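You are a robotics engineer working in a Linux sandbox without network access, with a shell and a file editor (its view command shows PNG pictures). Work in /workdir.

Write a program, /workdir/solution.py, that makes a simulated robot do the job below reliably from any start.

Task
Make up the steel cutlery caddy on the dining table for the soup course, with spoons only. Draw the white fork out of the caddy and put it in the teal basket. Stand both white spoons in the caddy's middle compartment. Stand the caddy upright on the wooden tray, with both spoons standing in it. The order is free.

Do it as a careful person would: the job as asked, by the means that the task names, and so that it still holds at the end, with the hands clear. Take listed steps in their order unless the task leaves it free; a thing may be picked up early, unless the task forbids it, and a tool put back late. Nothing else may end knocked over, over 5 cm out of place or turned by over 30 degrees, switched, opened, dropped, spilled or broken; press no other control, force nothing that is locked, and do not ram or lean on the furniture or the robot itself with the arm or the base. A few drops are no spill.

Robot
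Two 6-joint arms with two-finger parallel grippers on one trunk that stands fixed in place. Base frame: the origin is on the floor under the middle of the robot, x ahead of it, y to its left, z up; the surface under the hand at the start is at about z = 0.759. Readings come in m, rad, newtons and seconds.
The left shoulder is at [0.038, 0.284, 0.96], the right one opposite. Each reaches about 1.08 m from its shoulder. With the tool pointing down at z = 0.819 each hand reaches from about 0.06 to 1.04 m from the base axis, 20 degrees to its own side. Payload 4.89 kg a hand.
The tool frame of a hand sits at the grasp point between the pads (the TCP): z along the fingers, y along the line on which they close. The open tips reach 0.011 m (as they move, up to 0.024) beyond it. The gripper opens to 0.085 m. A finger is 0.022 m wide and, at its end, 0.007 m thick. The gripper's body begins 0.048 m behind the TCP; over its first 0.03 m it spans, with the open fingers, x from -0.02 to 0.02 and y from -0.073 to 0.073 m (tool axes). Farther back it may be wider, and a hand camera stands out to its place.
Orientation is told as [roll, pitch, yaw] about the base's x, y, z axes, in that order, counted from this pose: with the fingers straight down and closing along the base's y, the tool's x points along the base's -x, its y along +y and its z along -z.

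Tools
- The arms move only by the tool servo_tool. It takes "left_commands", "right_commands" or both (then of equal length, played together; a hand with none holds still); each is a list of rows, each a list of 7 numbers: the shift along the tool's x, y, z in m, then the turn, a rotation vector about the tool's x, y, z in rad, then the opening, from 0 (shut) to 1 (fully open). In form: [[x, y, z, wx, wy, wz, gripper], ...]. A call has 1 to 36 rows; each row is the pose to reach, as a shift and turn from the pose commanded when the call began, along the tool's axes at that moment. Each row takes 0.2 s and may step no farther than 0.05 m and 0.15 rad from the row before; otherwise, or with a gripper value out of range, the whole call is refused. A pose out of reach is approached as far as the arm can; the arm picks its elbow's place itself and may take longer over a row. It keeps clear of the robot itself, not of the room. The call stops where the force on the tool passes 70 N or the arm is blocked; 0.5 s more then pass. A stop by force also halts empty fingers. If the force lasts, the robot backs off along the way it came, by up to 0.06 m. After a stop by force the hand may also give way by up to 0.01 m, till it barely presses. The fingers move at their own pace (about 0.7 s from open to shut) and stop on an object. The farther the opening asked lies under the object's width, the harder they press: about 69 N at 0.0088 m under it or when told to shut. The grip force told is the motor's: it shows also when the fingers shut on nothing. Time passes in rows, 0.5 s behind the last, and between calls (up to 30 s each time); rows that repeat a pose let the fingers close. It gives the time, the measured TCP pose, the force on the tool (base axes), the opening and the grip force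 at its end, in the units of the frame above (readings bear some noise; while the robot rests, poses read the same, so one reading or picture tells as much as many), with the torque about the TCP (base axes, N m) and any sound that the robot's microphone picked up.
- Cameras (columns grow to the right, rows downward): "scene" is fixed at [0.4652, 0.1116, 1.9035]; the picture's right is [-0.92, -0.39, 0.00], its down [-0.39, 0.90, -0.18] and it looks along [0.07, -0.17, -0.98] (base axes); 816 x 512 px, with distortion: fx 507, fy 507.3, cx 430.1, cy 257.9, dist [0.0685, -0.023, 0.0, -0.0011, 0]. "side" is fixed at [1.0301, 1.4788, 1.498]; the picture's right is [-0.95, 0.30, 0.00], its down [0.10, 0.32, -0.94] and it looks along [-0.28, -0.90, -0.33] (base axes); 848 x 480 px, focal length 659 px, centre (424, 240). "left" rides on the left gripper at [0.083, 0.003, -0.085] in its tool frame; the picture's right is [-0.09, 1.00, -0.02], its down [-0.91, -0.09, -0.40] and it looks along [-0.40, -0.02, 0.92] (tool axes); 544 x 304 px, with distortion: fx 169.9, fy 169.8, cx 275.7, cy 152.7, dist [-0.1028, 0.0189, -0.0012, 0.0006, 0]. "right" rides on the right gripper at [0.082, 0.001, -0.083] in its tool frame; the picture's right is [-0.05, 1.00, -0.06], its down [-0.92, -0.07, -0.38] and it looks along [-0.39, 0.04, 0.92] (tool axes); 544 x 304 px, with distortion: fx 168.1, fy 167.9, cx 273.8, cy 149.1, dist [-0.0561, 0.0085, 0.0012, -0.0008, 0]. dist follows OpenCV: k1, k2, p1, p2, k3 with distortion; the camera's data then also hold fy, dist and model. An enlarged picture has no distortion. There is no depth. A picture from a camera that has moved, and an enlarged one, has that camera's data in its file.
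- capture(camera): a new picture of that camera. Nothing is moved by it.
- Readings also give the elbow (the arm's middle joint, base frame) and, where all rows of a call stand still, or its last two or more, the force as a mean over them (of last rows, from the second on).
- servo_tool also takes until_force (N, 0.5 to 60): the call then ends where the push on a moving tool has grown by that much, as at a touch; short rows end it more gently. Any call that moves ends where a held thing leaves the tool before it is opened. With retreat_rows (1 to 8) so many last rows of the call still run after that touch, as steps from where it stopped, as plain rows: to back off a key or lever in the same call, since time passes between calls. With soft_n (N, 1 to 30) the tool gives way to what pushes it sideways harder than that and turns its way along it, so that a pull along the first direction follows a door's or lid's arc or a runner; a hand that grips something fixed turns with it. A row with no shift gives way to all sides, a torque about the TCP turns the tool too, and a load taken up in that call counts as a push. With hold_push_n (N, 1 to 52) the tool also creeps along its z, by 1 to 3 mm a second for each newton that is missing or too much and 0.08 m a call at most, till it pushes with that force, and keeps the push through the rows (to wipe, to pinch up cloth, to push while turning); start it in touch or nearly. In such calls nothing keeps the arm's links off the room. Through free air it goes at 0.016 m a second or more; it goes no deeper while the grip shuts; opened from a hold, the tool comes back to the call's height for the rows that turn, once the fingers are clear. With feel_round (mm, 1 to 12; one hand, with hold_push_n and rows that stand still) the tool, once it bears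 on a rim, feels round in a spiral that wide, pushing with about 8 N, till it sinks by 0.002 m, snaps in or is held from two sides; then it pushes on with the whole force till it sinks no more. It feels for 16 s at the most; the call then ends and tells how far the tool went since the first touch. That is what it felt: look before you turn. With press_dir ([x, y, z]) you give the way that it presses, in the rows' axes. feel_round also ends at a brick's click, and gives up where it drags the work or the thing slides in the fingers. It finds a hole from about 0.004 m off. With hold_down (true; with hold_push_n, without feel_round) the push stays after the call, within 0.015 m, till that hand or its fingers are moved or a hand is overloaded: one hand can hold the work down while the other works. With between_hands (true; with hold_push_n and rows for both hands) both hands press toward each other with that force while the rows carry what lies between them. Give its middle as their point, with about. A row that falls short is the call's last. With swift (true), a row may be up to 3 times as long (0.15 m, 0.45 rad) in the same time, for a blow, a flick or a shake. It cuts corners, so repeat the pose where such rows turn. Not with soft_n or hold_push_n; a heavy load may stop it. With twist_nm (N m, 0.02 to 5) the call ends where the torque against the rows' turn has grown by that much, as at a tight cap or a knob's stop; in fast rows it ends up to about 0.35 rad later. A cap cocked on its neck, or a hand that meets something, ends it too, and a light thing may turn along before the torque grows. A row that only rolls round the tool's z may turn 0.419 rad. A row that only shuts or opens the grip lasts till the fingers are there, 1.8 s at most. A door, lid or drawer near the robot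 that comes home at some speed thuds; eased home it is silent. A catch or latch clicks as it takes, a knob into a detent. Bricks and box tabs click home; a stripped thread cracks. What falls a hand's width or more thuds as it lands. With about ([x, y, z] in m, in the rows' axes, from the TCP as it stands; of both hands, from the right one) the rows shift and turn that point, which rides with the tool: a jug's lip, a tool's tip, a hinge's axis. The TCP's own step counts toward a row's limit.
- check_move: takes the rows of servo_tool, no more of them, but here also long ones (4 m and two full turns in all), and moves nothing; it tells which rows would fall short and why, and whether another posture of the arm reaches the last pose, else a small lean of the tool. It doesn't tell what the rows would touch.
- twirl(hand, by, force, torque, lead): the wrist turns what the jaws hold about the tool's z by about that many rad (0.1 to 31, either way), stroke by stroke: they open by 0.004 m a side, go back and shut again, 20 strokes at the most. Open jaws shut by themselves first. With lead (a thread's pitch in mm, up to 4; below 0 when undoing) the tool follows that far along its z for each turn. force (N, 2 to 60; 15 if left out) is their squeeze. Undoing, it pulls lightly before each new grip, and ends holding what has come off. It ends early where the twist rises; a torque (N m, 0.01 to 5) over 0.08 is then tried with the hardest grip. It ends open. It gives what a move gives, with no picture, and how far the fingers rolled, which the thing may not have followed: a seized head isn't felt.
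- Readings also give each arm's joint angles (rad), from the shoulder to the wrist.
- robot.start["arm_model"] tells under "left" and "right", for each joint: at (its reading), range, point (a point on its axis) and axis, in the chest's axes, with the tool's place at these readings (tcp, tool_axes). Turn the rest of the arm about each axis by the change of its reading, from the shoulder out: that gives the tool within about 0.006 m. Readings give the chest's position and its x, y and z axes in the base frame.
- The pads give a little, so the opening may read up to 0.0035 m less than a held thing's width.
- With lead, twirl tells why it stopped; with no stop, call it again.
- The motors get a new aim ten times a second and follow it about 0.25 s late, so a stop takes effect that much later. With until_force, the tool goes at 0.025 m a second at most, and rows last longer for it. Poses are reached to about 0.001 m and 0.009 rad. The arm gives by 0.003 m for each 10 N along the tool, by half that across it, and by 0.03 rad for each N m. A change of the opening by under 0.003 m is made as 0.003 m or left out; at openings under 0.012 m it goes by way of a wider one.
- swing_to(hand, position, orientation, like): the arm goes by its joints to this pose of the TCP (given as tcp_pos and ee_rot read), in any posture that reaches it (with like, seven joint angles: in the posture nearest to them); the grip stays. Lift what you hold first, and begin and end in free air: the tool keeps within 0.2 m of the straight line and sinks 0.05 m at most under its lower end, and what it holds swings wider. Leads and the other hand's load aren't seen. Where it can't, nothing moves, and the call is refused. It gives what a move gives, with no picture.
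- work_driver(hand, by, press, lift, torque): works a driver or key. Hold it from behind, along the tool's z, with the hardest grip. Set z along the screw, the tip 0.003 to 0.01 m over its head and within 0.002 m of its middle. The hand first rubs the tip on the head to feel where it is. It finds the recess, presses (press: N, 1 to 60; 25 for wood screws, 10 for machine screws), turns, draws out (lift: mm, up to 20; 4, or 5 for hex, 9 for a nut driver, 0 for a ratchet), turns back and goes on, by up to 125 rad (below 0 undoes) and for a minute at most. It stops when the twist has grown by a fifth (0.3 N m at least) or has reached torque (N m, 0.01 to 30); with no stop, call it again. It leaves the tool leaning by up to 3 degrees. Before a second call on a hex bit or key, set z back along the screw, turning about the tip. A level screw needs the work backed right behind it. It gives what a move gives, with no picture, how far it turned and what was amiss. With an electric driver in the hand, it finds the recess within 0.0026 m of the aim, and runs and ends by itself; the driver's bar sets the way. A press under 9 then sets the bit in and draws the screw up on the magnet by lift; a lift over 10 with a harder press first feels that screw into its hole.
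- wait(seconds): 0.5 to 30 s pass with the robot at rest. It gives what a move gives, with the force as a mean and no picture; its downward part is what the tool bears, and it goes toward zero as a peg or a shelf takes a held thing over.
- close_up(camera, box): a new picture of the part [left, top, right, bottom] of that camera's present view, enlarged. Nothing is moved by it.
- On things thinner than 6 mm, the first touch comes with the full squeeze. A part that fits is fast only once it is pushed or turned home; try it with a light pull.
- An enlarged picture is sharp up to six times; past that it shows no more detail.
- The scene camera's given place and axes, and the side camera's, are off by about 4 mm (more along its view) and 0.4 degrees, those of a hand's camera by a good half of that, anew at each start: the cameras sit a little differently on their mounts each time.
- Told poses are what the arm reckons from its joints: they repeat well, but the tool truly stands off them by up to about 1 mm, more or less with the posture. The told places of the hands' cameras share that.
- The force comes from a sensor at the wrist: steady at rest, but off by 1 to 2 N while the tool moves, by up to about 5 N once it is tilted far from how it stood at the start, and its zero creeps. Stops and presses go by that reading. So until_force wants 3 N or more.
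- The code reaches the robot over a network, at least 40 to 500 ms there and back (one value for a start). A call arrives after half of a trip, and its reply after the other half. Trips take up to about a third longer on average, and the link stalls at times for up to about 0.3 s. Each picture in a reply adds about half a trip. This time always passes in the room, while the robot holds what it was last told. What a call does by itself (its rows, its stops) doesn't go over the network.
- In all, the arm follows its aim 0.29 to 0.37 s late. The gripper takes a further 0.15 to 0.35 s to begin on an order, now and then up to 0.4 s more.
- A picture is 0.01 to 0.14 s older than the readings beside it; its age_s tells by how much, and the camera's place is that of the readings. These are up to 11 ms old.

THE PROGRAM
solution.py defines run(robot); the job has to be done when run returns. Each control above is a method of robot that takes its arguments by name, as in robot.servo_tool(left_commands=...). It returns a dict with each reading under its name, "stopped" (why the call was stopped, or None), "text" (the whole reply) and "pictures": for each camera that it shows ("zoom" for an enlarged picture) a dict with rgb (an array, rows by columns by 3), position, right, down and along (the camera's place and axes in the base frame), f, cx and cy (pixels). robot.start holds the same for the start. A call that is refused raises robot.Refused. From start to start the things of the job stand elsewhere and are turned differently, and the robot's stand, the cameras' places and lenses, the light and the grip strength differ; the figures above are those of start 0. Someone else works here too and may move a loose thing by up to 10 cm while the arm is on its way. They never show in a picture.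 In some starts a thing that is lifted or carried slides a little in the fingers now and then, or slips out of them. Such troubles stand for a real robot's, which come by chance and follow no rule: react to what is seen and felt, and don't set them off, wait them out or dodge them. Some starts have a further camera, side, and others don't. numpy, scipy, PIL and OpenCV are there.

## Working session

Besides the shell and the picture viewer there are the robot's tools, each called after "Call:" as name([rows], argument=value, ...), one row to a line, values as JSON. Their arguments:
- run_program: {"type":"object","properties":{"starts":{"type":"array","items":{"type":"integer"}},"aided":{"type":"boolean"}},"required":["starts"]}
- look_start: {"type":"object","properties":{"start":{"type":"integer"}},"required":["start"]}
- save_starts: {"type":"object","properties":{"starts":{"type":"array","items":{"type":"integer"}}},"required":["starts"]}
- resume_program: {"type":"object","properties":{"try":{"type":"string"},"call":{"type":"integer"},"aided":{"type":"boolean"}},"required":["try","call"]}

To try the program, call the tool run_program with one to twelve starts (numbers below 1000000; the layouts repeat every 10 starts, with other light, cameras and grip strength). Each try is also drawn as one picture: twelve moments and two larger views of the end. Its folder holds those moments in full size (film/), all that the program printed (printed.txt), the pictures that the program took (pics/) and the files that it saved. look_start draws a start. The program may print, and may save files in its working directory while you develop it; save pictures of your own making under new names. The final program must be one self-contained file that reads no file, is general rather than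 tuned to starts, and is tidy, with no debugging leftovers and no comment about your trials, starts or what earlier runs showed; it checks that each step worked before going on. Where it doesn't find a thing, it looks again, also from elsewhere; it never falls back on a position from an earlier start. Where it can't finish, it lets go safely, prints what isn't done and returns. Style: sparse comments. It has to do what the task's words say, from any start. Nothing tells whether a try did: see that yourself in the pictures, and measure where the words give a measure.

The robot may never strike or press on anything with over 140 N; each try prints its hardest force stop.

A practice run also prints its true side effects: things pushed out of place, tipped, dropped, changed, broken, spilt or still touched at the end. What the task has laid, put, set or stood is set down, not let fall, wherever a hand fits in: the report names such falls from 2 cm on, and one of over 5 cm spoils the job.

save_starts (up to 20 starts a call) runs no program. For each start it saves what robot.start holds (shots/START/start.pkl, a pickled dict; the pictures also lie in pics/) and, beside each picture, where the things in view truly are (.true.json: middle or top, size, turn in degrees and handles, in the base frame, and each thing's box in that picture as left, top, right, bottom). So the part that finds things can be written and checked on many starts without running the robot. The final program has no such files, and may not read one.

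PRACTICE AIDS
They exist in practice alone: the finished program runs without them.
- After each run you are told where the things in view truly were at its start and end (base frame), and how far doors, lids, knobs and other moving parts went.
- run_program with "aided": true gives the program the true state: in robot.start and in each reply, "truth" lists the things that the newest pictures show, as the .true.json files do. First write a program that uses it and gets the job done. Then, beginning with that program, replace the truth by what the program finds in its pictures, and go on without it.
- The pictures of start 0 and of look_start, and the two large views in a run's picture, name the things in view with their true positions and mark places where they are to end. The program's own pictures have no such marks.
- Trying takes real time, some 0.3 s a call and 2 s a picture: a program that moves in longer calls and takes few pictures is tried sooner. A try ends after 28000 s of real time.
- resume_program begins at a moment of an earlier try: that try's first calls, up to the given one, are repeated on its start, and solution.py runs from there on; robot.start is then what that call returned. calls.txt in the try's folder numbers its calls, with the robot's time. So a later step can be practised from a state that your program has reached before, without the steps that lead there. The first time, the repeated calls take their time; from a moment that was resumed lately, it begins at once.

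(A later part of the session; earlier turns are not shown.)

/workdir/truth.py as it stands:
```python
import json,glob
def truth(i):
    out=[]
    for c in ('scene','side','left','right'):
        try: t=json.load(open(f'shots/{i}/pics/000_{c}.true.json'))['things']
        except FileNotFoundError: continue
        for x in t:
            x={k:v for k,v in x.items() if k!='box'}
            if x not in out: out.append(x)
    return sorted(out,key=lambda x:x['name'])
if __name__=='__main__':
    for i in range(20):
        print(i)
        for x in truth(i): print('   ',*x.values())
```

```bash
cd /workdir; cat > solution.py <<'E'
import numpy as np, cv2, time
def run(robot):
    s=robot.start
    print(s.keys())
    print(s['truth'])
    def proj(p,P):
        d=np.asarray(P)-p['position']
        return p['cx']+p['f']*d@p['right']/(d@p['along']),p['cy']+p['f']*d@p['down']/(d@p['along'])
    tr=s['truth']
    if isinstance(tr,dict): tr=tr.get('things',tr)
    for cam in ('scene','side'):
        if cam not in s['pictures']: continue
        for t in tr:
            if 'centre' not in t: continue
            u,v=proj(s['pictures'][cam],t['centre'])
            h=55 if t['name']!='plastic fork' else 30
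            r=robot.close_up(camera=cam,box=[int(u-h),int(v-h),int(u+h),int(v+h)])
            z=r['pictures']['zoom']
            print(t['name'],cam,r['text'],r.keys(),{a:(b if a!='rgb' else b.shape) for a,b in z.items()})
    r=robot.capture(camera='left'); print(r['text'],r.keys())
    r=robot.servo_tool(left_commands=[[0,0,0.02,0,0,0,1]]); print(r['text'],r.keys(),r['pictures'].keys())
    r=robot.check_move(left_commands=[[0,0,0.02,0,0,0,1],[-.9,0,0,0,0,0,1]]); print(r)
    r=robot.wait(seconds=0.5); print(r)
E
```

```text
(no output)
```

Call:
run_program(starts=[1], aided=true)

```text
start 1: the program ran to its end; ended at 5 s after 14 calls; force stops 0; side effects: none; picture: runs/002_start1/film.png
truly, at the start (base frame, m): plastic fork middle [0.849, -0.08, 0.848], turned -43.0 degrees; slotted basket middle [0.925, -0.308, 0.817], turned -144.0 degrees; plastic spoon middle [0.522, -0.045, 0.765], turned 142.0 degrees; middle caddy compartment top [0.874, -0.023, 0.769], turned -134.0 degrees; plastic spoon middle [0.701, 0.097, 0.765], turned 136.0 degrees; cutlery caddy middle [0.874, -0.023, 0.822], turned -134.0 degrees; tray top [1.022, 0.229, 0.769], turned -51.0 degrees
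truly, at the end (base frame, m): plastic fork middle [0.849, -0.08, 0.848], turned -43.0 degrees; slotted basket middle [0.925, -0.308, 0.817], turned -144.0 degrees; plastic spoon middle [0.522, -0.045, 0.765], turned 142.0 degrees; middle caddy compartment top [0.874, -0.023, 0.769], turned -134.0 degrees; plastic spoon middle [0.701, 0.097, 0.765], turned 136.0 degrees; cutlery caddy middle [0.874, -0.023, 0.822], turned -134.0 degrees; tray top [1.022, 0.229, 0.769], turned -51.0 degrees
e_rot: [0.0, -0.002, -0.002]\nleft_wrist_force: [0.1, -0.1, 0.8]\nleft_mean force: [0.01, -0.09, 0.71]\nleft_torque: [0.03, 0.01, 0.04]\nleft_width: 0.0853\nleft_grasp_force: 0.1\nleft_joint angles: [0.258, 0.101, 0.0, 1.613, 1.716, 1.571, 0.258]\nleft_elbow: [0.1, 0.4021, 1.3828]\nright_tcp_pos: [0.5753, -0.205, 1.1374]\nright_ee_rot: [0.0, 0.0, 0.0]\nright_wrist_force: [-0.1, 0.1, 0.1]\nright_mean force: [-0.01, 0.09, 0.0]\nright_torque: [-0.01, -0.02, -0.01]\nright_width: 0.0853\nright_grasp_force: 0.1\nright_joint angles: [0.154, 0.119, 0.0, 1.459, 1.578, 1.571, 0.154]\nright_elbow: [0.1081, -0.405, 1.382]\nchest position: [0.0001, 0.0002, 0.96]\nchest axes: [[1.0, 0.0, 0.0], [0.0, 1.0, 0.0], [0.0, 0.0, 1.0]]', 'clock': 4.7, 'left_tcp_pos': [0.5394, 0.1544, 1.0845], 'left_ee_rot': [0.0, -0.002, -0.002], 'left_wrist_force': [0.1, -0.1, 0.8], 'left_mean force': [0.01, -0.09, 0.71], 'left_torque': [0.03, 0.01, 0.04], 'left_width': 0.0853, 'left_grasp_force': 0.1, 'left_joint angles': [0.258, 0.101, 0.0, 1.613, 1.716, 1.571, 0.258], 'left_elbow': [0.1, 0.4021, 1.3828], 'right_tcp_pos': [0.5753, -0.205, 1.1374], 'right_ee_rot': [0.0, 0.0, 0.0], 'right_wrist_force': [-0.1, 0.1, 0.1], 'right_mean force': [-0.01, 0.09, 0.0], 'right_torque': [-0.01, -0.02, -0.01], 'right_width': 0.0853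, 'right_grasp_force': 0.1, 'right_joint angles': [0.154, 0.119, 0.0, 1.459, 1.578, 1.571, 0.154], 'right_elbow': [0.1081, -0.405, 1.382], 'chest position': [0.0001, 0.0002, 0.96], 'chest axes': [[1.0, 0.0, 0.0], [0.0, 1.0, 0.0], [0.0, 0.0, 1.0]], 'truth': [{'name': 'plastic fork', 'centre': [0.849, -0.08, 0.848], 'size': [0.164, 0.025, 0.012], 'yaw': -43.0, 'tilt': 69, 'foot_top_z': [0.769, 0.927]}, {'name': 'slotted basket', 'centre': [0.925, -0.308, 0.817], 'size': [0.208, 0.128, 0.115], 'yaw': -144.0, 'tilt': 0, 'foot_top_z': [0.76, 0.875]}, {'name': 'plastic spoon', 'centre': [0.522, -0.045, 0.765], 'size': [0.157, 0.034, 0.012], 'yaw': 142.0, 'tilt': 0, 'foot_top_z': [0.759, 0.772]}, {'name': 'middle caddy compartment', 'top': [0.874, -0.023, 0.769], 'size': [0.054, 0.08], 'yaw': -134.0}, {'name': 'plastic spoon', 'centre': [0.701, 0.097, 0.765], 'size': [0.157, 0.034, 0.012], 'yaw': 136.0, 'tilt': 0, 'foot_top_z': [0.759, 0.772]}, {'name': 'cutlery caddy', 'centre': [0.874, -0.023, 0.822], 'size': [0.184, 0.09, 0.125], 'yaw': -134.0, 'tilt': 0, 'foot_top_z': [0.76, 0.885]}, {'name': 'tray', 'top': [1.022, 0.229, 0.769], 'size': [0.43, 0.26], 'yaw': -51.0}], 'pictures': {}}
```

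```bash
cd /workdir; ls -R runs/002_start1; cat runs/002_start1/calls.txt; cut -c1-900 runs/002_start1/printed.txt | grep -v "^left_\|^right_" | cut -c1-700 | head -40
```

```text
runs/002_start1:
calls.txt
film
film.png
pics
printed.txt
solution.py

runs/002_start1/film:
00_0s.png
01_0s.png
02_0s.png
03_0s.png
04_0s.png
05_0s.png
06_5s.png
07_5s.png
08_5s.png
09_5s.png
10_5s.png
11_5s.png

runs/002_start1/pics:
000_left.json
000_left.png
000_right.json
000_right.png
000_scene.json
000_scene.png
000_side.json
000_side.png
001_zoom.json
001_zoom.png
002_zoom.json
002_zoom.png
003_zoom.json
003_zoom.png
004_zoom.json
004_zoom.png
005_zoom.json
005_zoom.png
006_zoom.json
006_zoom.png
007_zoom.json
007_zoom.png
008_zoom.json
008_zoom.png
009_zoom.json
009_zoom.png
010_zoom.json
010_zoom.png
011_left.json
011_left.png
1 0.1 s close_up
2 0.3 s close_up
3 0.6 s close_up
4 0.8 s close_up
5 1.0 s close_up
6 1.3 s close_up
7 1.5 s close_up
8 1.7 s close_up
9 1.9 s close_up
10 2.2 s close_up
11 2.4 s capture
12 3.4 s servo_tool
13 3.6 s check_move
14 4.7 s wait
dict_keys(['stopped', 'text', 'clock', 'left_tcp_pos', 'left_ee_rot', 'left_wrist_force', 'left_torque', 'left_width', 'left_grasp_force', 'left_joint angles', 'left_elbow', 'right_tcp_pos', 'right_ee_rot', 'right_wrist_force', 'right_torque', 'right_width', 'right_grasp_force', 'right_joint angles', 'right_elbow', 'chest position', 'chest axes', 'truth', 'pictures', 'arm_model'])
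[{'name': 'plastic fork', 'centre': [0.849, -0.08, 0.848], 'size': [0.164, 0.025, 0.012], 'yaw': -43.0, 'tilt': 69, 'foot_top_z': [0.769, 0.927]}, {'name': 'slotted basket', 'centre': [0.925, -0.308, 0.817], 'size': [0.208, 0.128, 0.115], 'yaw': -144.0, 'tilt': 0, 'foot_top_z': [0.76, 0.875]}, {'name': 'plastic spoon', 'centre': [0.522, -0.045, 0.765], 'size': [0.157, 0.034, 0.012], 'yaw': 142.0, 'tilt': 0, 'foot_top_z': [0.759, 0.772]}, {'name': 'middle caddy compartment', 'top': [0.874, -0.023, 0.769], 'size': [0.054, 0.08], 'yaw': -134.0}, {'name': 'plastic spoon', 'centre': [0.701, 0.097, 0.765], 'size': [0.157, 0.034, 0.012], 'yaw': 136.0, 'tilt': 0, 'foot_top_z': [0.759, 0.772]}, {'nam
plastic fork scene 8.52 times; it has an f, cx and cy of its own dict_keys(['stopped', 'text', '8.52 times; it has an f, cx and cy of its own', 'truth', 'pictures']) {'position': array([0.6633, 0.2133, 1.8815]), 'right': array([-0.8239, -0.5668,  0.    ]), 'down': array([-0.5282,  0.7678, -0.3626]), 'along': array([ 0.2055, -0.2988, -0.9319]), 'f': 4802.5, 'cx': 354.8, 'cy': 32.6, 'age_s': 0.105, 'rgb': (510, 816, 3)}
slotted basket scene 4.67 times; it has an f, cx and cy of its own dict_keys(['stopped', 'text', '4.67 times; it has an f, cx and cy of its own', 'truth', 'pictures']) {'position': array([0.6633, 0.2133, 1.8815]), 'right': array([-0.8239, -0.5668,  0.    ]), 'down': array([-0.5282,  0.7678, -0.3626]), 'along': array([ 0.2055, -0.2988, -0.9319]), 'f': 2633.0, 'cx': 234.6, 'cy': 588.2, 'age_s': 0.101, 'rgb': (510, 816, 3)}
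plastic spoon scene 4.70 times; it has an f, cx and cy of its own dict_keys(['stopped', 'text', '4.70 times; it has an f, cx and cy of its own', 'truth', 'pictures']) {'position': array([0.6633, 0.2133, 1.8815]), 'right': array([-0.8239, -0.5668,  0.    ]), 'down': array([-0.5282,  0.7678, -0.3626]), 'along': array([ 0.2055, -0.2988, -0.9319]), 'f': 2650.4, 'cx': -221.6, 'cy': -419.3, 'age_s': 0.087, 'rgb': (510, 816, 3)}
plastic spoon scene 4.73 times; it has an f, cx and cy of its own dict_keys(['stopped', 'text', '4.73 times; it has an f, cx and cy of its own', 'truth', 'pictures']) {'position': array([0.6633, 0.2133, 1.8815]), 'right': array([-0.8239, -0.5668,  0.    ]), 'down': array([-0.5282,  0.7678, -0.3626]), 'along': array([ 0.2055, -0.2988, -0.9319]), 'f': 2664.1, 'cx': 326.8, 'cy': -461.8, 'age_s': 0.083, 'rgb': (510, 816, 3)}
cutlery caddy scene 4.66 times; it has an f, cx and cy of its own dict_keys(['stopped', 'text', '4.66 times; it has an f, cx and cy of its own', 'truth', 'pictures']) {'position': array([0.6633, 0.2133, 1.8815]), 'right': array([-0.8239, -0.5668,  0.    ]), 'down': array([-0.5282,  0.7678, -0.3626]), 'along': array([ 0.2055, -0.2988, -0.9319]), 'f': 2625.3, 'cx': 504.6, 'cy': 40.8, 'age_s': 0.103, 'rgb': (510, 816, 3)}
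plastic fork side 8.00 times; it has an f, cx and cy of its own dict_keys(['stopped', 'text', '8.00 times; it has an f, cx and cy of its own', 'truth', 'pictures']) {'position': array([1.7667, 0.1939, 1.2351]), 'right': array([-0.2399,  0.9708,  0.    ]), 'down': array([ 0.3678,  0.0909, -0.9254]), 'along': array([-0.8984, -0.222 , -0.3789]), 'f': 4123.2, 'cx': 608.0, 'cy': 264.0, 'age_s': 0.088, 'rgb': (480, 848, 3)}
slotted basket side 4.36 times; it has an f, cx and cy of its own dict_keys(['stopped', 'text', '4.36 times; it has an f, cx and cy of its own', 'truth', 'pictures']) {'position': array([1.7667, 0.1939, 1.2351]), 'right': array([-0.2399,  0.9708,  0.    ]), 'down': array([ 0.3678,  0.0909, -0.9254]), 'along': array([-0.8984, -0.222 , -0.3789]), 'f': 2249.0, 'cx': 1052.4, 'cy': 174.5, 'age_s': 0.108, 'rgb': (480, 848, 3)}
plastic spoon side 4.36 times; it has an f, cx and cy of its own dict_keys(['stopped', 'text', '4.36 times; it has an f, cx and cy of its own', 'truth', 'pictures']) {'position': array([1.7667, 0.1939, 1.2351]), 'right': array([-0.2399,  0.9708,  0.    ]), 'down': array([ 0.3678,  0.0909, -0.9254]), 'along': array([-0.8984, -0.222 , -0.3789]), 'f': 2249.0, 'cx': 314.9, 'cy': 314.2, 'age_s': 0.081, 'rgb': (480, 848, 3)}
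plastic spoon side 4.36 times; it has an f, cx and cy of its own dict_keys(['stopped', 'text', '4.36 times; it has an f, cx and cy of its own', 'truth', 'pictures']) {'position': array([1.7667, 0.1939, 1.2351]), 'right': array([-0.2399,  0.9708,  0.    ]), 'down': array([ 0.3678,  0.0909, -0.9254]), 'along': array([-0.8984, -0.222 , -0.3789]), 'f': 2249.0, 'cx': 114.2, 'cy': 174.5, 'age_s': 0.1, 'rgb': (480, 848, 3)}
cutlery caddy side 4.36 times; it has an f, cx and cy of its own dict_keys(['stopped', 'text', '4.36 times; it has an f, cx and cy of its own', 'truth', 'pictures']) {'position': array([1.7667, 0.1939, 1.2351]), 'right': array([-0.2399,  0.9708,  0.    ]), 'down': array([ 0.3678,  0.0909, -0.9254]), 'along': array([-0.8984, -0.222 , -0.3789]), 'f': 2249.0, 'cx': 419.6, 'cy': 165.8, 'age_s': 0.096, 'rgb': (480, 848, 3)}
taken dict_keys(['stopped', 'text', 'taken', 'truth', 'pictures'])
clock: 3.4
left joints allow a turn about the tool's z of: [3.316, -2.793]
chest position: [-0.0, 0.0002, 0.96]
chest axes: [[1.0, 0.0, 0.0001], [0.0, 1.0, 0.0], [-0.0001, 0.0, 1.0]] dict_keys(['stopped', 'text', 'clock', 'left_tcp_pos', 'left_ee_rot', 'left_wrist_force', 'left_torque', 'left_width', 'left_grasp_force', 'left_joint angles', 'left_elbow', 'right_tcp_pos', 'right_ee_rot', 'right_wrist_force', 'right_torque', 'right_width', 'right_grasp_force', 'right_joint angles', 'right_elbow', "left joints allow a turn about the tool's z of", 'chest position', 'chest axes', 'truth', 'pictures']) dict_keys([])
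{'stopped': None, 'text': 'left hand would fall short: row 2 (row 2: joint 3 at its end (1 is at the shoulder); short by 0.574 m and 0.0 rad; no clear posture reaches the last pose from here)', 'left hand would fall short': 'row 2 (row 2: joint 3 at its end (1 is at the shoulder); short by 0.574 m and 0.0 rad; no clear posture reaches the last pose from here)', 'truth': [{'name': 'plastic fork', 'centre': [0.849, -0.08, 0.848], 'size': [0.164, 0.025, 0.012], 'yaw': -43.0, 'tilt': 69, 'foot_top_z': [0.769, 0.927]}, {'name': 'slotted basket', 'centre': [0.925, -0.308, 0.817], 'size': [0.208, 0.128, 0.115], 'yaw': -144.0, 'tilt': 0, 'foot_top_z': [0.76, 0.875]}, {'name': 'plastic spoon', 'centr
{'stopped': None, 'text': 'clock: 4.7\nleft_tcp_pos: [0.5394, 0.1544, 1.0845]\nleft_ee_rot: [0.0, -0.002, -0.002]\nleft_wrist_force: [0.1, -0.1, 0.8]\nleft_mean force: [0.01, -0.09, 0.71]\nleft_torque: [0.03, 0.01, 0.04]\nleft_width: 0.0853\nleft_grasp_force: 0.1\nleft_joint angles: [0.258, 0.101, 0.0, 1.613, 1.716, 1.571, 0.258]\nleft_elbow: [0.1, 0.4021, 1.3828]\nright_tcp_pos: [0.5753, -0.205, 1.1374]\nright_ee_rot: [0.0, 0.0, 0.0]\nright_wrist_force: [-0.1, 0.1, 0.1]\nright_mean force: [-0.01, 0.09, 0.0]\nright_torque: [-0.01, -0.02, -0.01]\nright_width: 0.0853\nright_grasp_force: 0.1\nright_joint angles: [0.154, 0.119, 0.0, 1.459, 1.578, 1.571, 0.154]\nright_elbow: [0.1081, -0.405, 1.38
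```

```bash
cd /workdir; cat > mont.py <<'E'
import cv2,numpy as np,sys
def bright(im,g=0.6):
    return (255*(im/255.)**g).astype(np.uint8)
def mont(ims,out,cols=2,w=816,g=0.6,labels=None):
    ims=[cv2.imread(i) if isinstance(i,str) else i for i in ims]
    h=int(w*ims[0].shape[0]/ims[0].shape[1])
    ims=[bright(cv2.resize(i if i.ndim==3 else np.dstack([i]*3),(w,h),interpolation=cv2.INTER_AREA if i.shape[1]>w else cv2.INTER_CUBIC),g) for i in ims]
    if labels:
        for i,l in zip(ims,labels): cv2.putText(i,str(l),(3,14),0,0.5,(0,255,255),1)
    while len(ims)%cols: ims.append(np.zeros_like(ims[0]))
    cv2.imwrite(out,np.vstack([np.hstack(ims[i:i+cols]) for i in range(0,len(ims),cols)]))
if __name__=='__main__':
    mont(sys.argv[4:],sys.argv[1],int(sys.argv[2]),int(sys.argv[3]),labels=[s[-28:] for s in sys.argv[4:]])
E
P=runs/002_start1/pics; python3 mont.py v/a.png 2 816 $P/001_zoom.png $P/004_zoom.png $P/005_zoom.png $P/006_zoom.png $P/009_zoom.png $P/010_zoom.png
```

```text
(no output)
```

View /workdir/v/a.png

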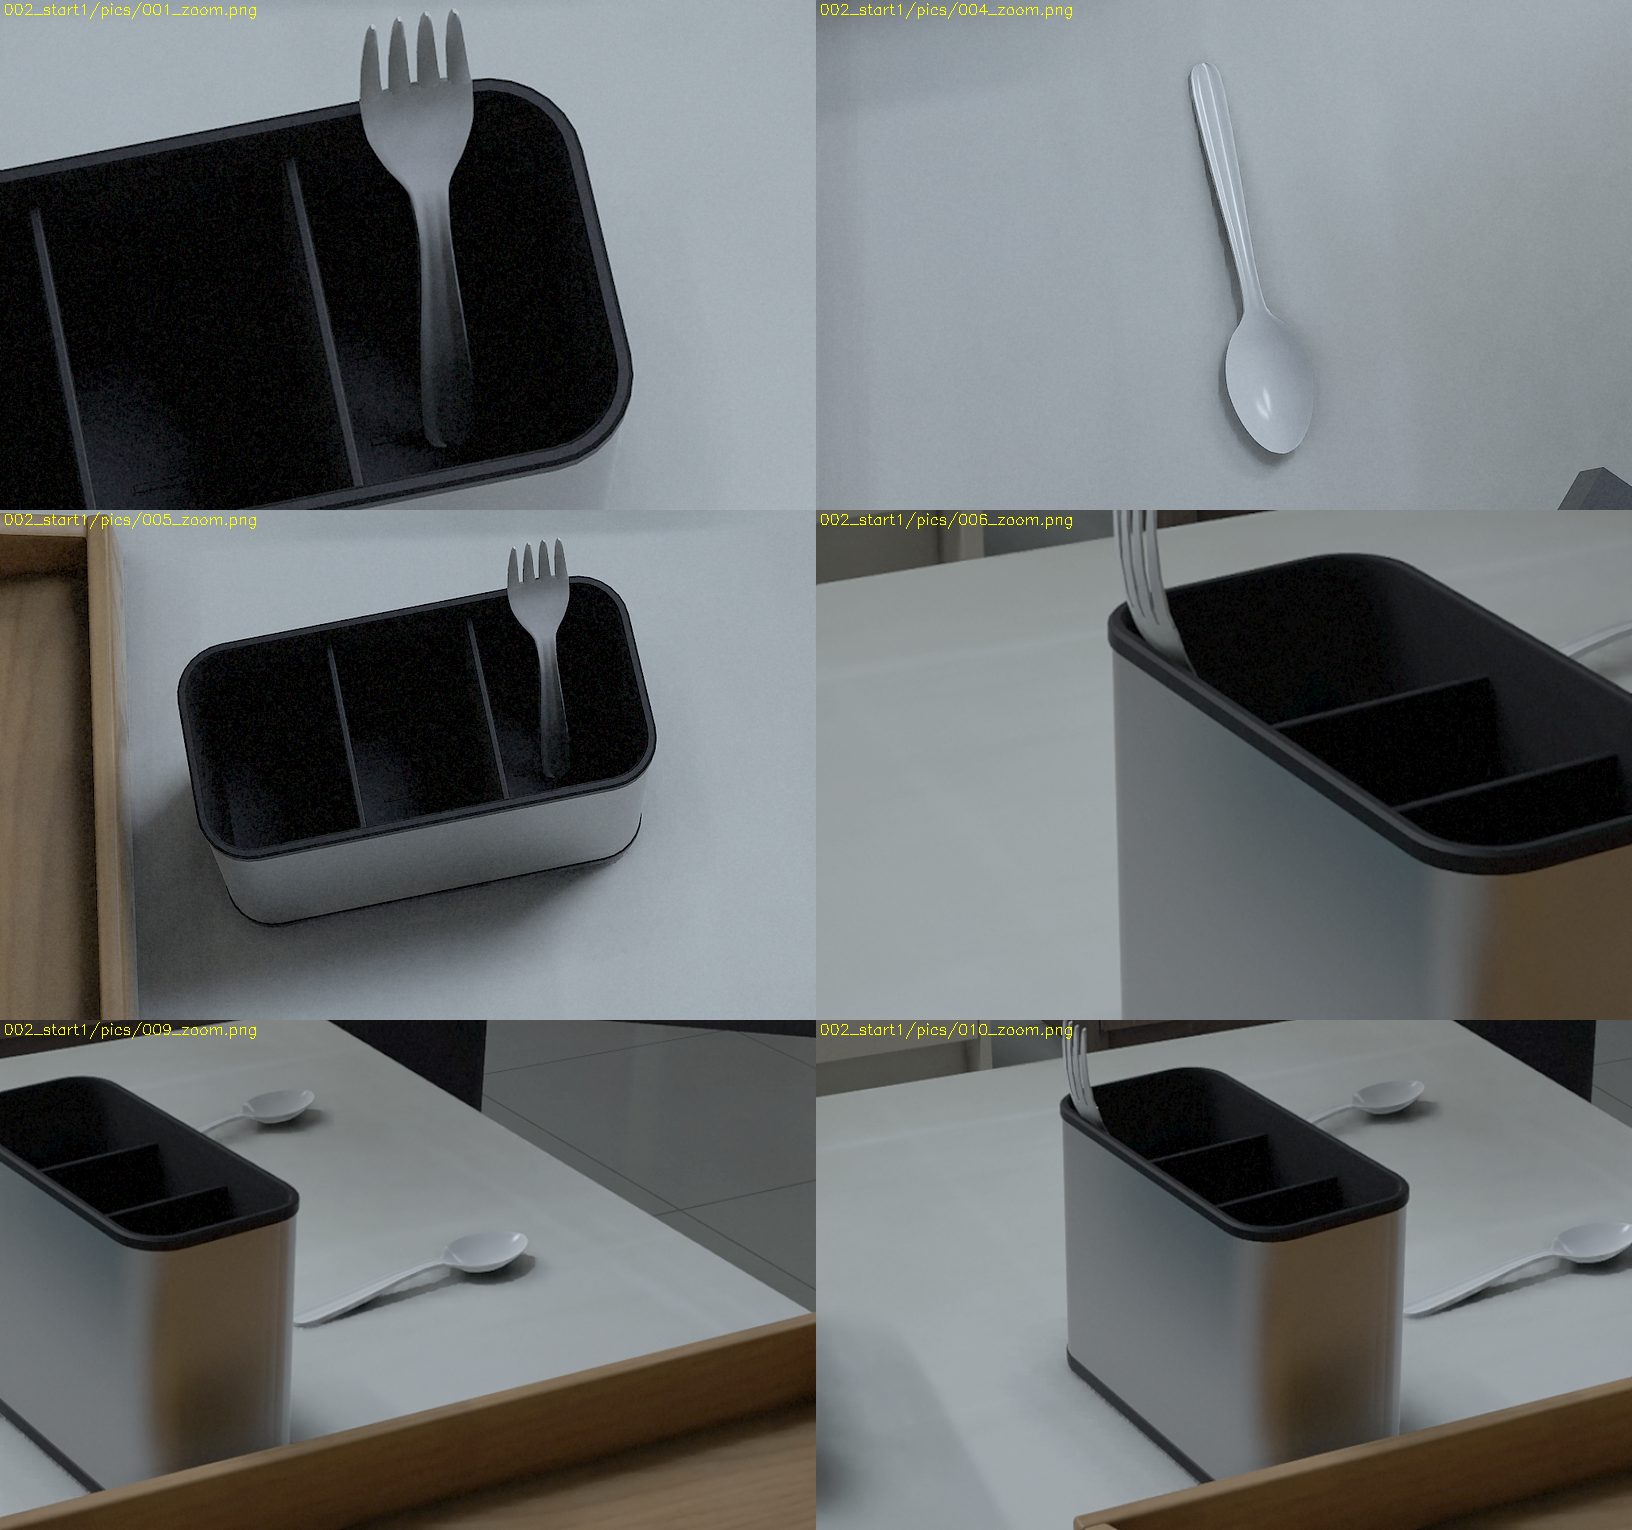

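```bash
cd /workdir; mkdir -p src; cat > src/head.py <<'E'
"""Make up the cutlery caddy: fork into the basket, spoons into the middle compartment, caddy onto the tray."""
import itertools

import cv2
import numpy as np
from scipy import ndimage
from scipy.spatial.transform import Rotation

UP = np.array([0.0, 0.0, 1.0])
FINGERS_DOWN = np.diag([-1.0, 1.0, -1.0])
FULL_OPEN = 0.085
rad = np.radians


class Setback(Exception):
    """A step did not work out; the table has to be looked over again."""


# ---------------------------------------------------------------- geometry

def unit(v):
    return v / (np.linalg.norm(v, axis=-1, keepdims=True) + 1e-12)


def turn(vector):
    return cv2.Rodrigues(np.asarray(vector, float))[0]


def turn_vector(matrix):
    return Rotation.from_matrix(matrix).as_rotvec()


def wrap(angle):
    return (angle + np.pi) % (2 * np.pi) - np.pi


def heading(angle):
    return np.array([np.cos(angle), np.sin(angle), 0.0])


def pose(position=(0, 0, 0), axes=np.eye(3)):
    out = np.eye(4)
    out[:3, :3], out[:3, 3] = axes, position
    return out


def flat_pose(x, y, z, yaw):
    return pose((x, y, z), turn(UP * yaw))


def yaw_of(frame):
    return np.arctan2(frame[1, 0], frame[0, 0])


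def inverse(frame):
    return pose(-frame[:3, 3] @ frame[:3, :3], frame[:3, :3].T)


def apply(frame, points):
    return np.asarray(points) @ frame[:3, :3].T + frame[:3, 3]


def shifted(frame, shift):
    return pose(frame[:3, 3] + shift, frame[:3, :3])


def backed(tool, distance):
    return shifted(tool, -distance * tool[:3, 2])


def tool_axes(yaw, lean=(0, 0, 0)):
    return turn(lean) @ turn(UP * yaw) @ FINGERS_DOWN


def yaw_and_lean(axes):
    hinge = np.array([axes[1, 2], -axes[0, 2], 0.0])
    lean = unit(hinge) * np.arctan2(np.linalg.norm(hinge), -axes[2, 2])
    return yaw_of(turn(-lean) @ axes @ FINGERS_DOWN), lean

E
cat > src/arm.py <<'E'

# ---------------------------------------------------------------- arms

class Arm:
    """One arm: its kinematics in the elbow-up posture, its readings and its moves."""

    def __init__(self, robot, name):
        self.robot, self.name = robot, name
        self.side = 1.0 if name == "left" else -1.0
        model = robot.start["arm_model"][name]
        point, normal = np.array(model["point"]), np.array(model["axis"][1])
        in_plane = point - np.outer(point @ normal, normal)
        self.base = point[0] + robot.start["chest position"]
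        self.upper = np.linalg.norm(in_plane[3] - in_plane[1])
        self.fore = np.linalg.norm(in_plane[4] - in_plane[3])
        self.offset = (point[5] - point[0]) @ normal
        self.link = abs((point[6] - point[5]) @ model["axis"][5])
        self.length = abs((model["tcp"] - point[5]) @ model["axis"][6])
        self.limits = np.delete(model["range"], 2, axis=0)
        self.read(robot.start)
        self.opening = FULL_OPEN

    def read(self, reply):
        axes = Rotation.from_euler("xyz", reply[self.name + "_ee_rot"]).as_matrix() @ FINGERS_DOWN
        self.tool = pose(reply[self.name + "_tcp_pos"], axes)
        self.width = reply[self.name + "_width"]
        self.squeeze = reply[self.name + "_grasp_force"]
        self.force = np.array(reply.get(self.name + "_mean force", reply[self.name + "_wrist_force"]))
        self.stopped = reply["stopped"]

    def solve(self, tool):
        """Joint angles and the places of elbow and wrist joints, or None out of reach."""
        along = tool[:3, 2]
        wrist = tool[:3, 3] - self.length * along - self.base
        span = np.hypot(wrist[0], wrist[1])
        if span < abs(self.offset) + 0.08:
            return None
        bearing = np.arctan2(wrist[1], wrist[0]) - np.arcsin(self.offset / span)
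        out, normal = heading(bearing), heading(bearing + np.pi / 2)
        pitch = np.arctan2(along @ out, -along[2])
        link = out * np.cos(pitch) + UP * np.sin(pitch)
        knee = wrist - self.link * link
        reach, rise = knee @ out, knee[2]
        cosine = (reach ** 2 + rise ** 2 - self.upper ** 2 - self.fore ** 2) / (2 * self.upper * self.fore)
        if abs(cosine) >= 1:
            return None
        bend = np.arccos(cosine)
        lift = np.arctan2(reach, rise) - np.arctan2(self.fore * np.sin(bend), self.upper + self.fore * cosine)
        roll = np.arctan2(-link @ tool[:3, 1], -link @ tool[:3, 0])
        angles = np.array([-self.side * bearing, lift, bend, lift + bend + pitch,
                           np.arccos(np.clip(-self.side * along @ normal, -1, 1)), self.side * roll])
        elbow = self.upper * (out * np.sin(lift) + UP * np.cos(lift))
        return angles, self.base + np.array([elbow, knee - self.offset * normal, knee, wrist])

    def slack(self, tool):
        """How far the joints stay from their ends at this pose, in rad; below 0 it is not to be used."""
        solved = self.solve(tool)
        if solved is None:
            return -1.0
        keep = np.array([0.3, 0.1, 0.25, 0.1, 0.1, 0.04])
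        return min(np.min(solved[0] - self.limits[:, 0] - keep), np.min(self.limits[:, 1] - keep - solved[0]))

    def line(self, start, goal):
        """The straight way between two poses as a function of 0..1, rolling the way that the wrist can."""
        (yaw0, lean0), (yaw1, lean1) = yaw_and_lean(start[:3, :3]), yaw_and_lean(goal[:3, :3])
        spin = wrap(yaw1 - yaw0)
        first, last = self.solve(start), self.solve(goal)
        if first and last:
            change = last[0] - first[0]
            spin += 2 * np.pi * np.round((self.side * (change[5] - change[0]) - spin) / (2 * np.pi))
        shift = goal[:3, 3] - start[:3, 3]

        def at(t):
            return pose(start[:3, 3] + t * shift, tool_axes(yaw0 + t * spin, lean0 + t * (lean1 - lean0)))
        return at, np.linalg.norm(shift), abs(spin) + np.linalg.norm(lean1 - lean0)

    def play(self, poses, **options):
        for first in range(0, len(poses), 36):
            back = inverse(self.tool if first == 0 else poses[first - 1])
            steps = [back @ p for p in poses[first:first + 36]]
            rows = [[*map(float, s[:3, 3]), *map(float, turn_vector(s[:3, :3])), float(self.opening / FULL_OPEN)]
                    for s in steps]
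            self.read(self.robot.servo_tool(**{self.name + "_commands": rows}, **options))
            if self.stopped:
                return False
        return True

    def move(self, *goals, speed=0.2, spin=0.65, **options):
        """Go through the goals, easing in and out of each; False where the move was stopped."""
        poses, start = [], self.tool
        for goal in goals:
            at, distance, angle = self.line(start, goal)
            count = int(np.ceil(max(distance / speed, angle / spin, 0.01) / 0.2)) + 2
            pace = np.minimum(np.minimum(np.arange(count), np.arange(count)[::-1]) + 1, 3)
            poses += [at(t) for t in np.cumsum(pace) / pace.sum()]
            start = goal
        return self.play(poses, **options)

    def grip(self, opening, rows=2):
        self.opening = float(np.clip(opening, 0, FULL_OPEN))
        self.play([self.tool] * rows)

    def rest(self, seconds=0.5):
        self.read(self.robot.wait(seconds=seconds))

    def parking(self):
        return pose((0.36, self.side * 0.62, self.base[2] + 0.2), tool_axes(self.side * 0.6))

E
cat > src/dbg.py <<'E'

import json as _json, pickle as _pickle
class Spy:
    def __init__(s,r): s._r=r; s.start=r.start; s.Refused=r.Refused; s.n=0; s.truth=r.start.get('truth'); s.log=[]; s.quiet=False
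    def __getattr__(s,k):
        f=getattr(s._r,k)
        def g(**a):
            s.n+=1
            r=f(**a); s.last=r
            if r.get('truth'): s.truth=r['truth']
            s.log.append((s.n,k,{x:y for x,y in a.items() if 'commands' not in x},{x:y for x,y in r.items() if x not in('pictures','text')}))
            _pickle.dump(s.log,open('log.pkl','wb'))
            ex=[l for l in r['text'].split('\n') if not l.startswith(('left_','right_','chest','clock','left joints','right joints','taken')) and 'times; it has' not in l]
            if ex: print('   #%d %s:'%(s.n,k),' | '.join(ex)[:260])
            return r
        return g
    def T(s,name): return [t for t in s.truth if name in t['name']]
np.set_printoptions(precision=4,suppress=True,linewidth=170)
E
cat > src/e1.py <<'E'
def proj(p,P):
    d=np.asarray(P)-p['position']
    return p['cx']+p['f']*d@p['right']/(d@p['along']),p['cy']+p['f']*d@p['down']/(d@p['along'])
def run(robot):
    robot=Spy(robot); s=robot.start
    L,R=Arm(robot,'left'),Arm(robot,'right')
    T={k:robot.T(k) for k in ('fork','spoon','basket','cutlery','tray')}
    def show(a): print(a.name,a.tool[:3,3],a.solve(a.tool)[0],robot.last[a.name+'_joint angles'],a.force)
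    def zoom(cam,P,size):
        p=s['pictures'][cam]; u,v=proj(p,P); h=size*p['f']/np.linalg.norm(P-p['position'])
        robot.close_up(camera=cam,box=[int(u-h),int(v-h),int(u+h),int(v+h)]); print('pic',robot.n)
    R.move(R.parking()); show(R)
    c=s['pictures']['side']['position']
    P=np.array([0.75,0.55,1.2]); d=c-P; az=np.arctan2(d[1],d[0]); el=np.arctan2(d[2]-0.06,np.hypot(d[0],d[1]))
    lean=-heading(az+np.pi/2)*el
    L.move(pose(P,tool_axes(az,lean))); show(L)
    for w in (0.085,0.035,0.0):
        L.grip(w,4); zoom('side',P+UP*0.06,0.11)
    L.move(pose(P,tool_axes(az-np.pi/2,lean))); show(L)
    zoom('side',P+UP*0.06,0.11); zoom('side',P+UP*0.1,0.2)
    L.move(pose(P,tool_axes(az-np.pi,lean))); show(L)
    zoom('side',P+UP*0.06,0.11)
    L.opening=0.085
    L.move(L.parking()); show(L)
    robot.capture(camera='scene')
    for k in T:
        for t in T[k]:
            for cam in ('scene','side'): zoom(cam,np.array(t.get('centre',t.get('top'))),0.25 if k=='tray' else 0.12)
E
cat src/head.py src/arm.py src/dbg.py src/e1.py > solution.py
```

```text
(no output)
```

Call:
run_program(starts=[0], aided=true)

```text
start 0: the program ran to its end; ended at 27 s after 27 calls; force stops 0; side effects: none; picture: runs/003_start0/film.png
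truly, at the start (base frame, m): plastic fork middle [0.586, -0.031, 0.847], turned -11.0 degrees; slotted basket middle [0.442, -0.295, 0.817], turned 130.0 degrees; plastic spoon middle [0.293, -0.051, 0.765], turned -99.0 degrees; middle caddy compartment top [0.596, 0.03, 0.769], turned -116.0 degrees; plastic spoon middle [0.419, 0.171, 0.765], turned -139.0 degrees; cutlery caddy middle [0.596, 0.03, 0.822], turned -116.0 degrees; tray top [0.861, 0.034, 0.768], turned 89.0 degrees
truly, at the end (base frame, m): plastic fork middle [0.586, -0.031, 0.847], turned -11.0 degrees; slotted basket middle [0.442, -0.295, 0.817], turned 130.0 degrees; plastic spoon middle [0.293, -0.051, 0.765], turned -99.0 degrees; middle caddy compartment top [0.596, 0.03, 0.769], turned -116.0 degrees; plastic spoon middle [0.419, 0.171, 0.765], turned -139.0 degrees; cutlery caddy middle [0.596, 0.03, 0.822], turned -116.0 degrees; tray top [0.861, 0.034, 0.768], turned 89.0 degrees
right [ 0.3605 -0.6201  1.1601] [-0.9661 -0.3679  1.8216  1.449   1.5726 -0.3711] [-0.967, -0.368, 0.0, 1.82, 1.449, 1.573, -0.372] [-0.5 -0.3  0.7]
left [0.7495 0.5504 1.1996] [-0.3121  0.4408  0.9318  1.5055  1.764   0.9543] [-0.312, 0.442, 0.0, 0.93, 1.504, 1.763, 0.953] [-0.6  0.2 -0.4]
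pic 4
pic 6
pic 8
left [0.7502 0.5499 1.2005] [-0.3089  0.4438  0.9256  1.5019  1.7704 -0.6128] [-0.309, 0.443, 0.0, 0.925, 1.501, 1.772, -0.613] [-0.6  0.1 -0.9]
pic 10
pic 11
left [0.7506 0.5501 1.1997] [-0.3092  0.4376  0.9402  1.52    1.7697 -2.1858] [-0.309, 0.436, 0.0, 0.941, 1.52, 1.77, -2.187] [-0.6  0.  -1.1]
pic 13
left [0.3601 0.621  1.1617] [-0.9711 -0.3686  1.8184  1.4472  1.5697 -0.3791] [-0.97, -0.368, 0.0, 1.819, 1.447, 1.571, -0.377] [ 0.4 -0.3  0.3]
pic 16
pic 17
pic 18
pic 19
pic 20
pic 21
pic 22
pic 23
pic 24
pic 25
pic 26
pic 27
```

```bash
cd /workdir; cat > util.py <<'E'
import json,pickle,cv2,numpy as np,glob,os
from mont import *
from truth import truth
exec(open('src/head.py').read())
np.set_printoptions(precision=4,suppress=True,linewidth=170)
def loadpic(path):
    p=json.load(open(path[:-4]+'.json'))
    p={k:(np.array(v) if isinstance(v,list) else v) for k,v in p.items()}
    p['rgb']=cv2.imread(path)[:,:,::-1].copy(); return p
def runpic(run,n): return loadpic(glob.glob(f'runs/{run}*/pics/{n:03d}_*.png')[0])
def runlog(run): return pickle.load(open(glob.glob(f'runs/{run}*/log.pkl')[0],'rb'))
def toolat(log,n,h):
    r=[l[3] for l in log if l[0]<=n and h+'_tcp_pos' in l[3]][-1]
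    return pose(r[h+'_tcp_pos'],Rotation.from_euler('xyz',r[h+'_ee_rot']).as_matrix()@FINGERS_DOWN)
def proj(p,P):
    d=np.asarray(P)-p['position']; z=d@p['along']
    return np.stack([p['cx']+p['f']*(d@p['right'])/z,p['cy']+p['f']*(d@p['down'])/z],-1)
def rect(p,o,a,b,ra,rb,res,grid=0.01):
    A,B=np.meshgrid(np.arange(*ra,res),np.arange(*rb,res))
    uv=proj(p,o+A[...,None]*a+B[...,None]*b).astype(np.float32)
    im=bright(cv2.remap(p['rgb'][:,:,::-1],uv[...,0],uv[...,1],cv2.INTER_LINEAR),0.5)
    if grid:
        for i in range(int(np.ceil(ra[0]/grid)),int(ra[1]/grid)+1):
            for j in range(int(np.ceil(rb[0]/grid)),int(rb[1]/grid)+1):
                cv2.circle(im,(int(round((i*grid-ra[0])/res)),int(round((j*grid-rb[0])/res))),2 if i==0 and j==0 else 1,(0,0,255) if i%5==0 or j%5==0 else (0,255,255),-1)
    return im
E
ls runs/003_start0/pics | grep png | tr '\n' ' '; python3 -c "
from util import *
log=runlog('003'); ims=[]
for k,n,ax in((1,4,1),(2,6,1),(3,8,1),(4,10,0),(5,11,0),(6,13,1)):
    t=toolat(log,n,'left'); p=runpic('003',k)
    ims.append(rect(p,t[:3,3],t[:3,ax],t[:3,2],(-.1,.1) if ax else (-.07,.13),(-.17,.04),0.0004) if k!=5 else rect(p,t[:3,3],t[:3,ax],t[:3,2],(-.2,.2),(-.36,.06),0.0008))
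mont(ims,'v/a.png',3,500,1)
"
```

```text
000_left.png 000_right.png 000_scene.png 000_side.png 005_zoom.png 007_zoom.png 010_zoom.png 012_zoom.png 013_zoom.png 016_zoom.png 019_scene.png 020_zoom.png 021_zoom.png 022_zoom.png 023_zoom.png 024_zoom.png 025_zoom.png 026_zoom.png 027_zoom.png 028_zoom.png 029_zoom.png 030_zoom.png 031_zoom.png Traceback (most recent call last):
  File "<string>", line 5, in <module>
    t=toolat(log,n,'left'); p=runpic('003',k)
                              ~~~~~~^^^^^^^^^
  File "/workdir/util.py", line 10, in runpic
    def runpic(run,n): return loadpic(glob.glob(f'runs/{run}*/pics/{n:03d}_*.png')[0])
                                      ~~~~~~~~~~~~~~~~~~~~~~~~~~~~~~~~~~~~~~~~~~~~^^^
IndexError: list index out of range
```

View /workdir/v/a.png

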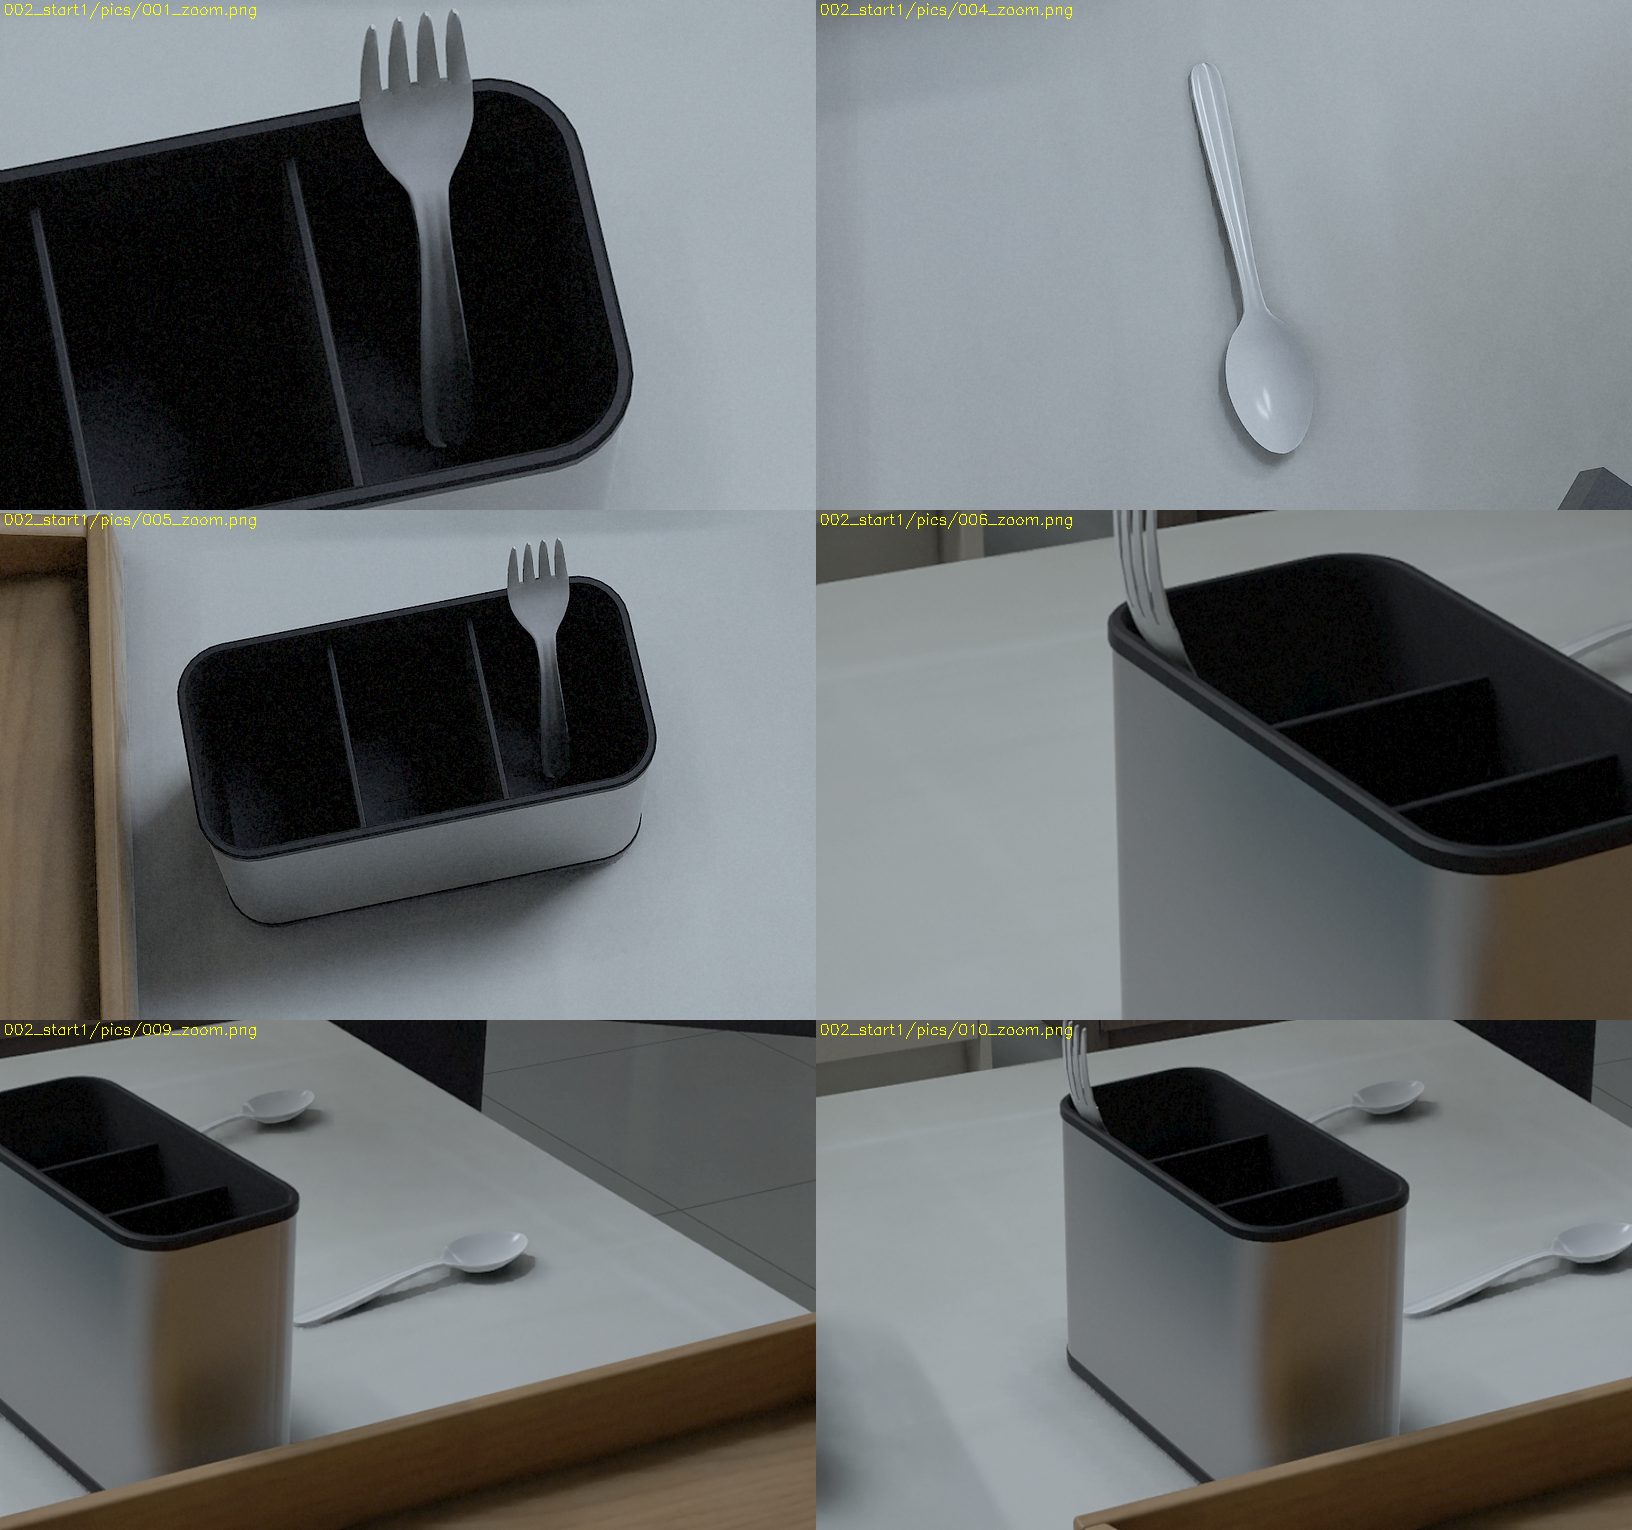

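```bash
cd /workdir; cat >> util.py <<'E'
def picfiles(run):
    fs=[f for f in sorted(glob.glob(f'runs/{run}*/pics/*.png')) if not os.path.basename(f).startswith('000')]
    ns=[l[0] for l in runlog(run) if l[1] in('close_up','capture')]
    return dict(zip(ns,fs[len(fs)-len(ns):]))
def runpic(run,n): return loadpic(picfiles(run)[n])
E
python3 -c "
from util import *
log=runlog('003'); ims=[]
for k,n,ax in((1,4,1),(2,6,1),(3,8,1),(4,10,0),(5,11,0),(6,13,1)):
    t=toolat(log,n,'left'); p=runpic('003',n)
    ims.append(rect(p,t[:3,3],t[:3,ax],t[:3,2],(-.1,.1) if ax else (-.07,.13),(-.17,.04),0.0004) if k!=5 else rect(p,t[:3,3],t[:3,ax],t[:3,2],(-.2,.2),(-.36,.06),0.0008))
mont(ims,'v/b.png',3,500,1)
"
```

```text
(no output)
```

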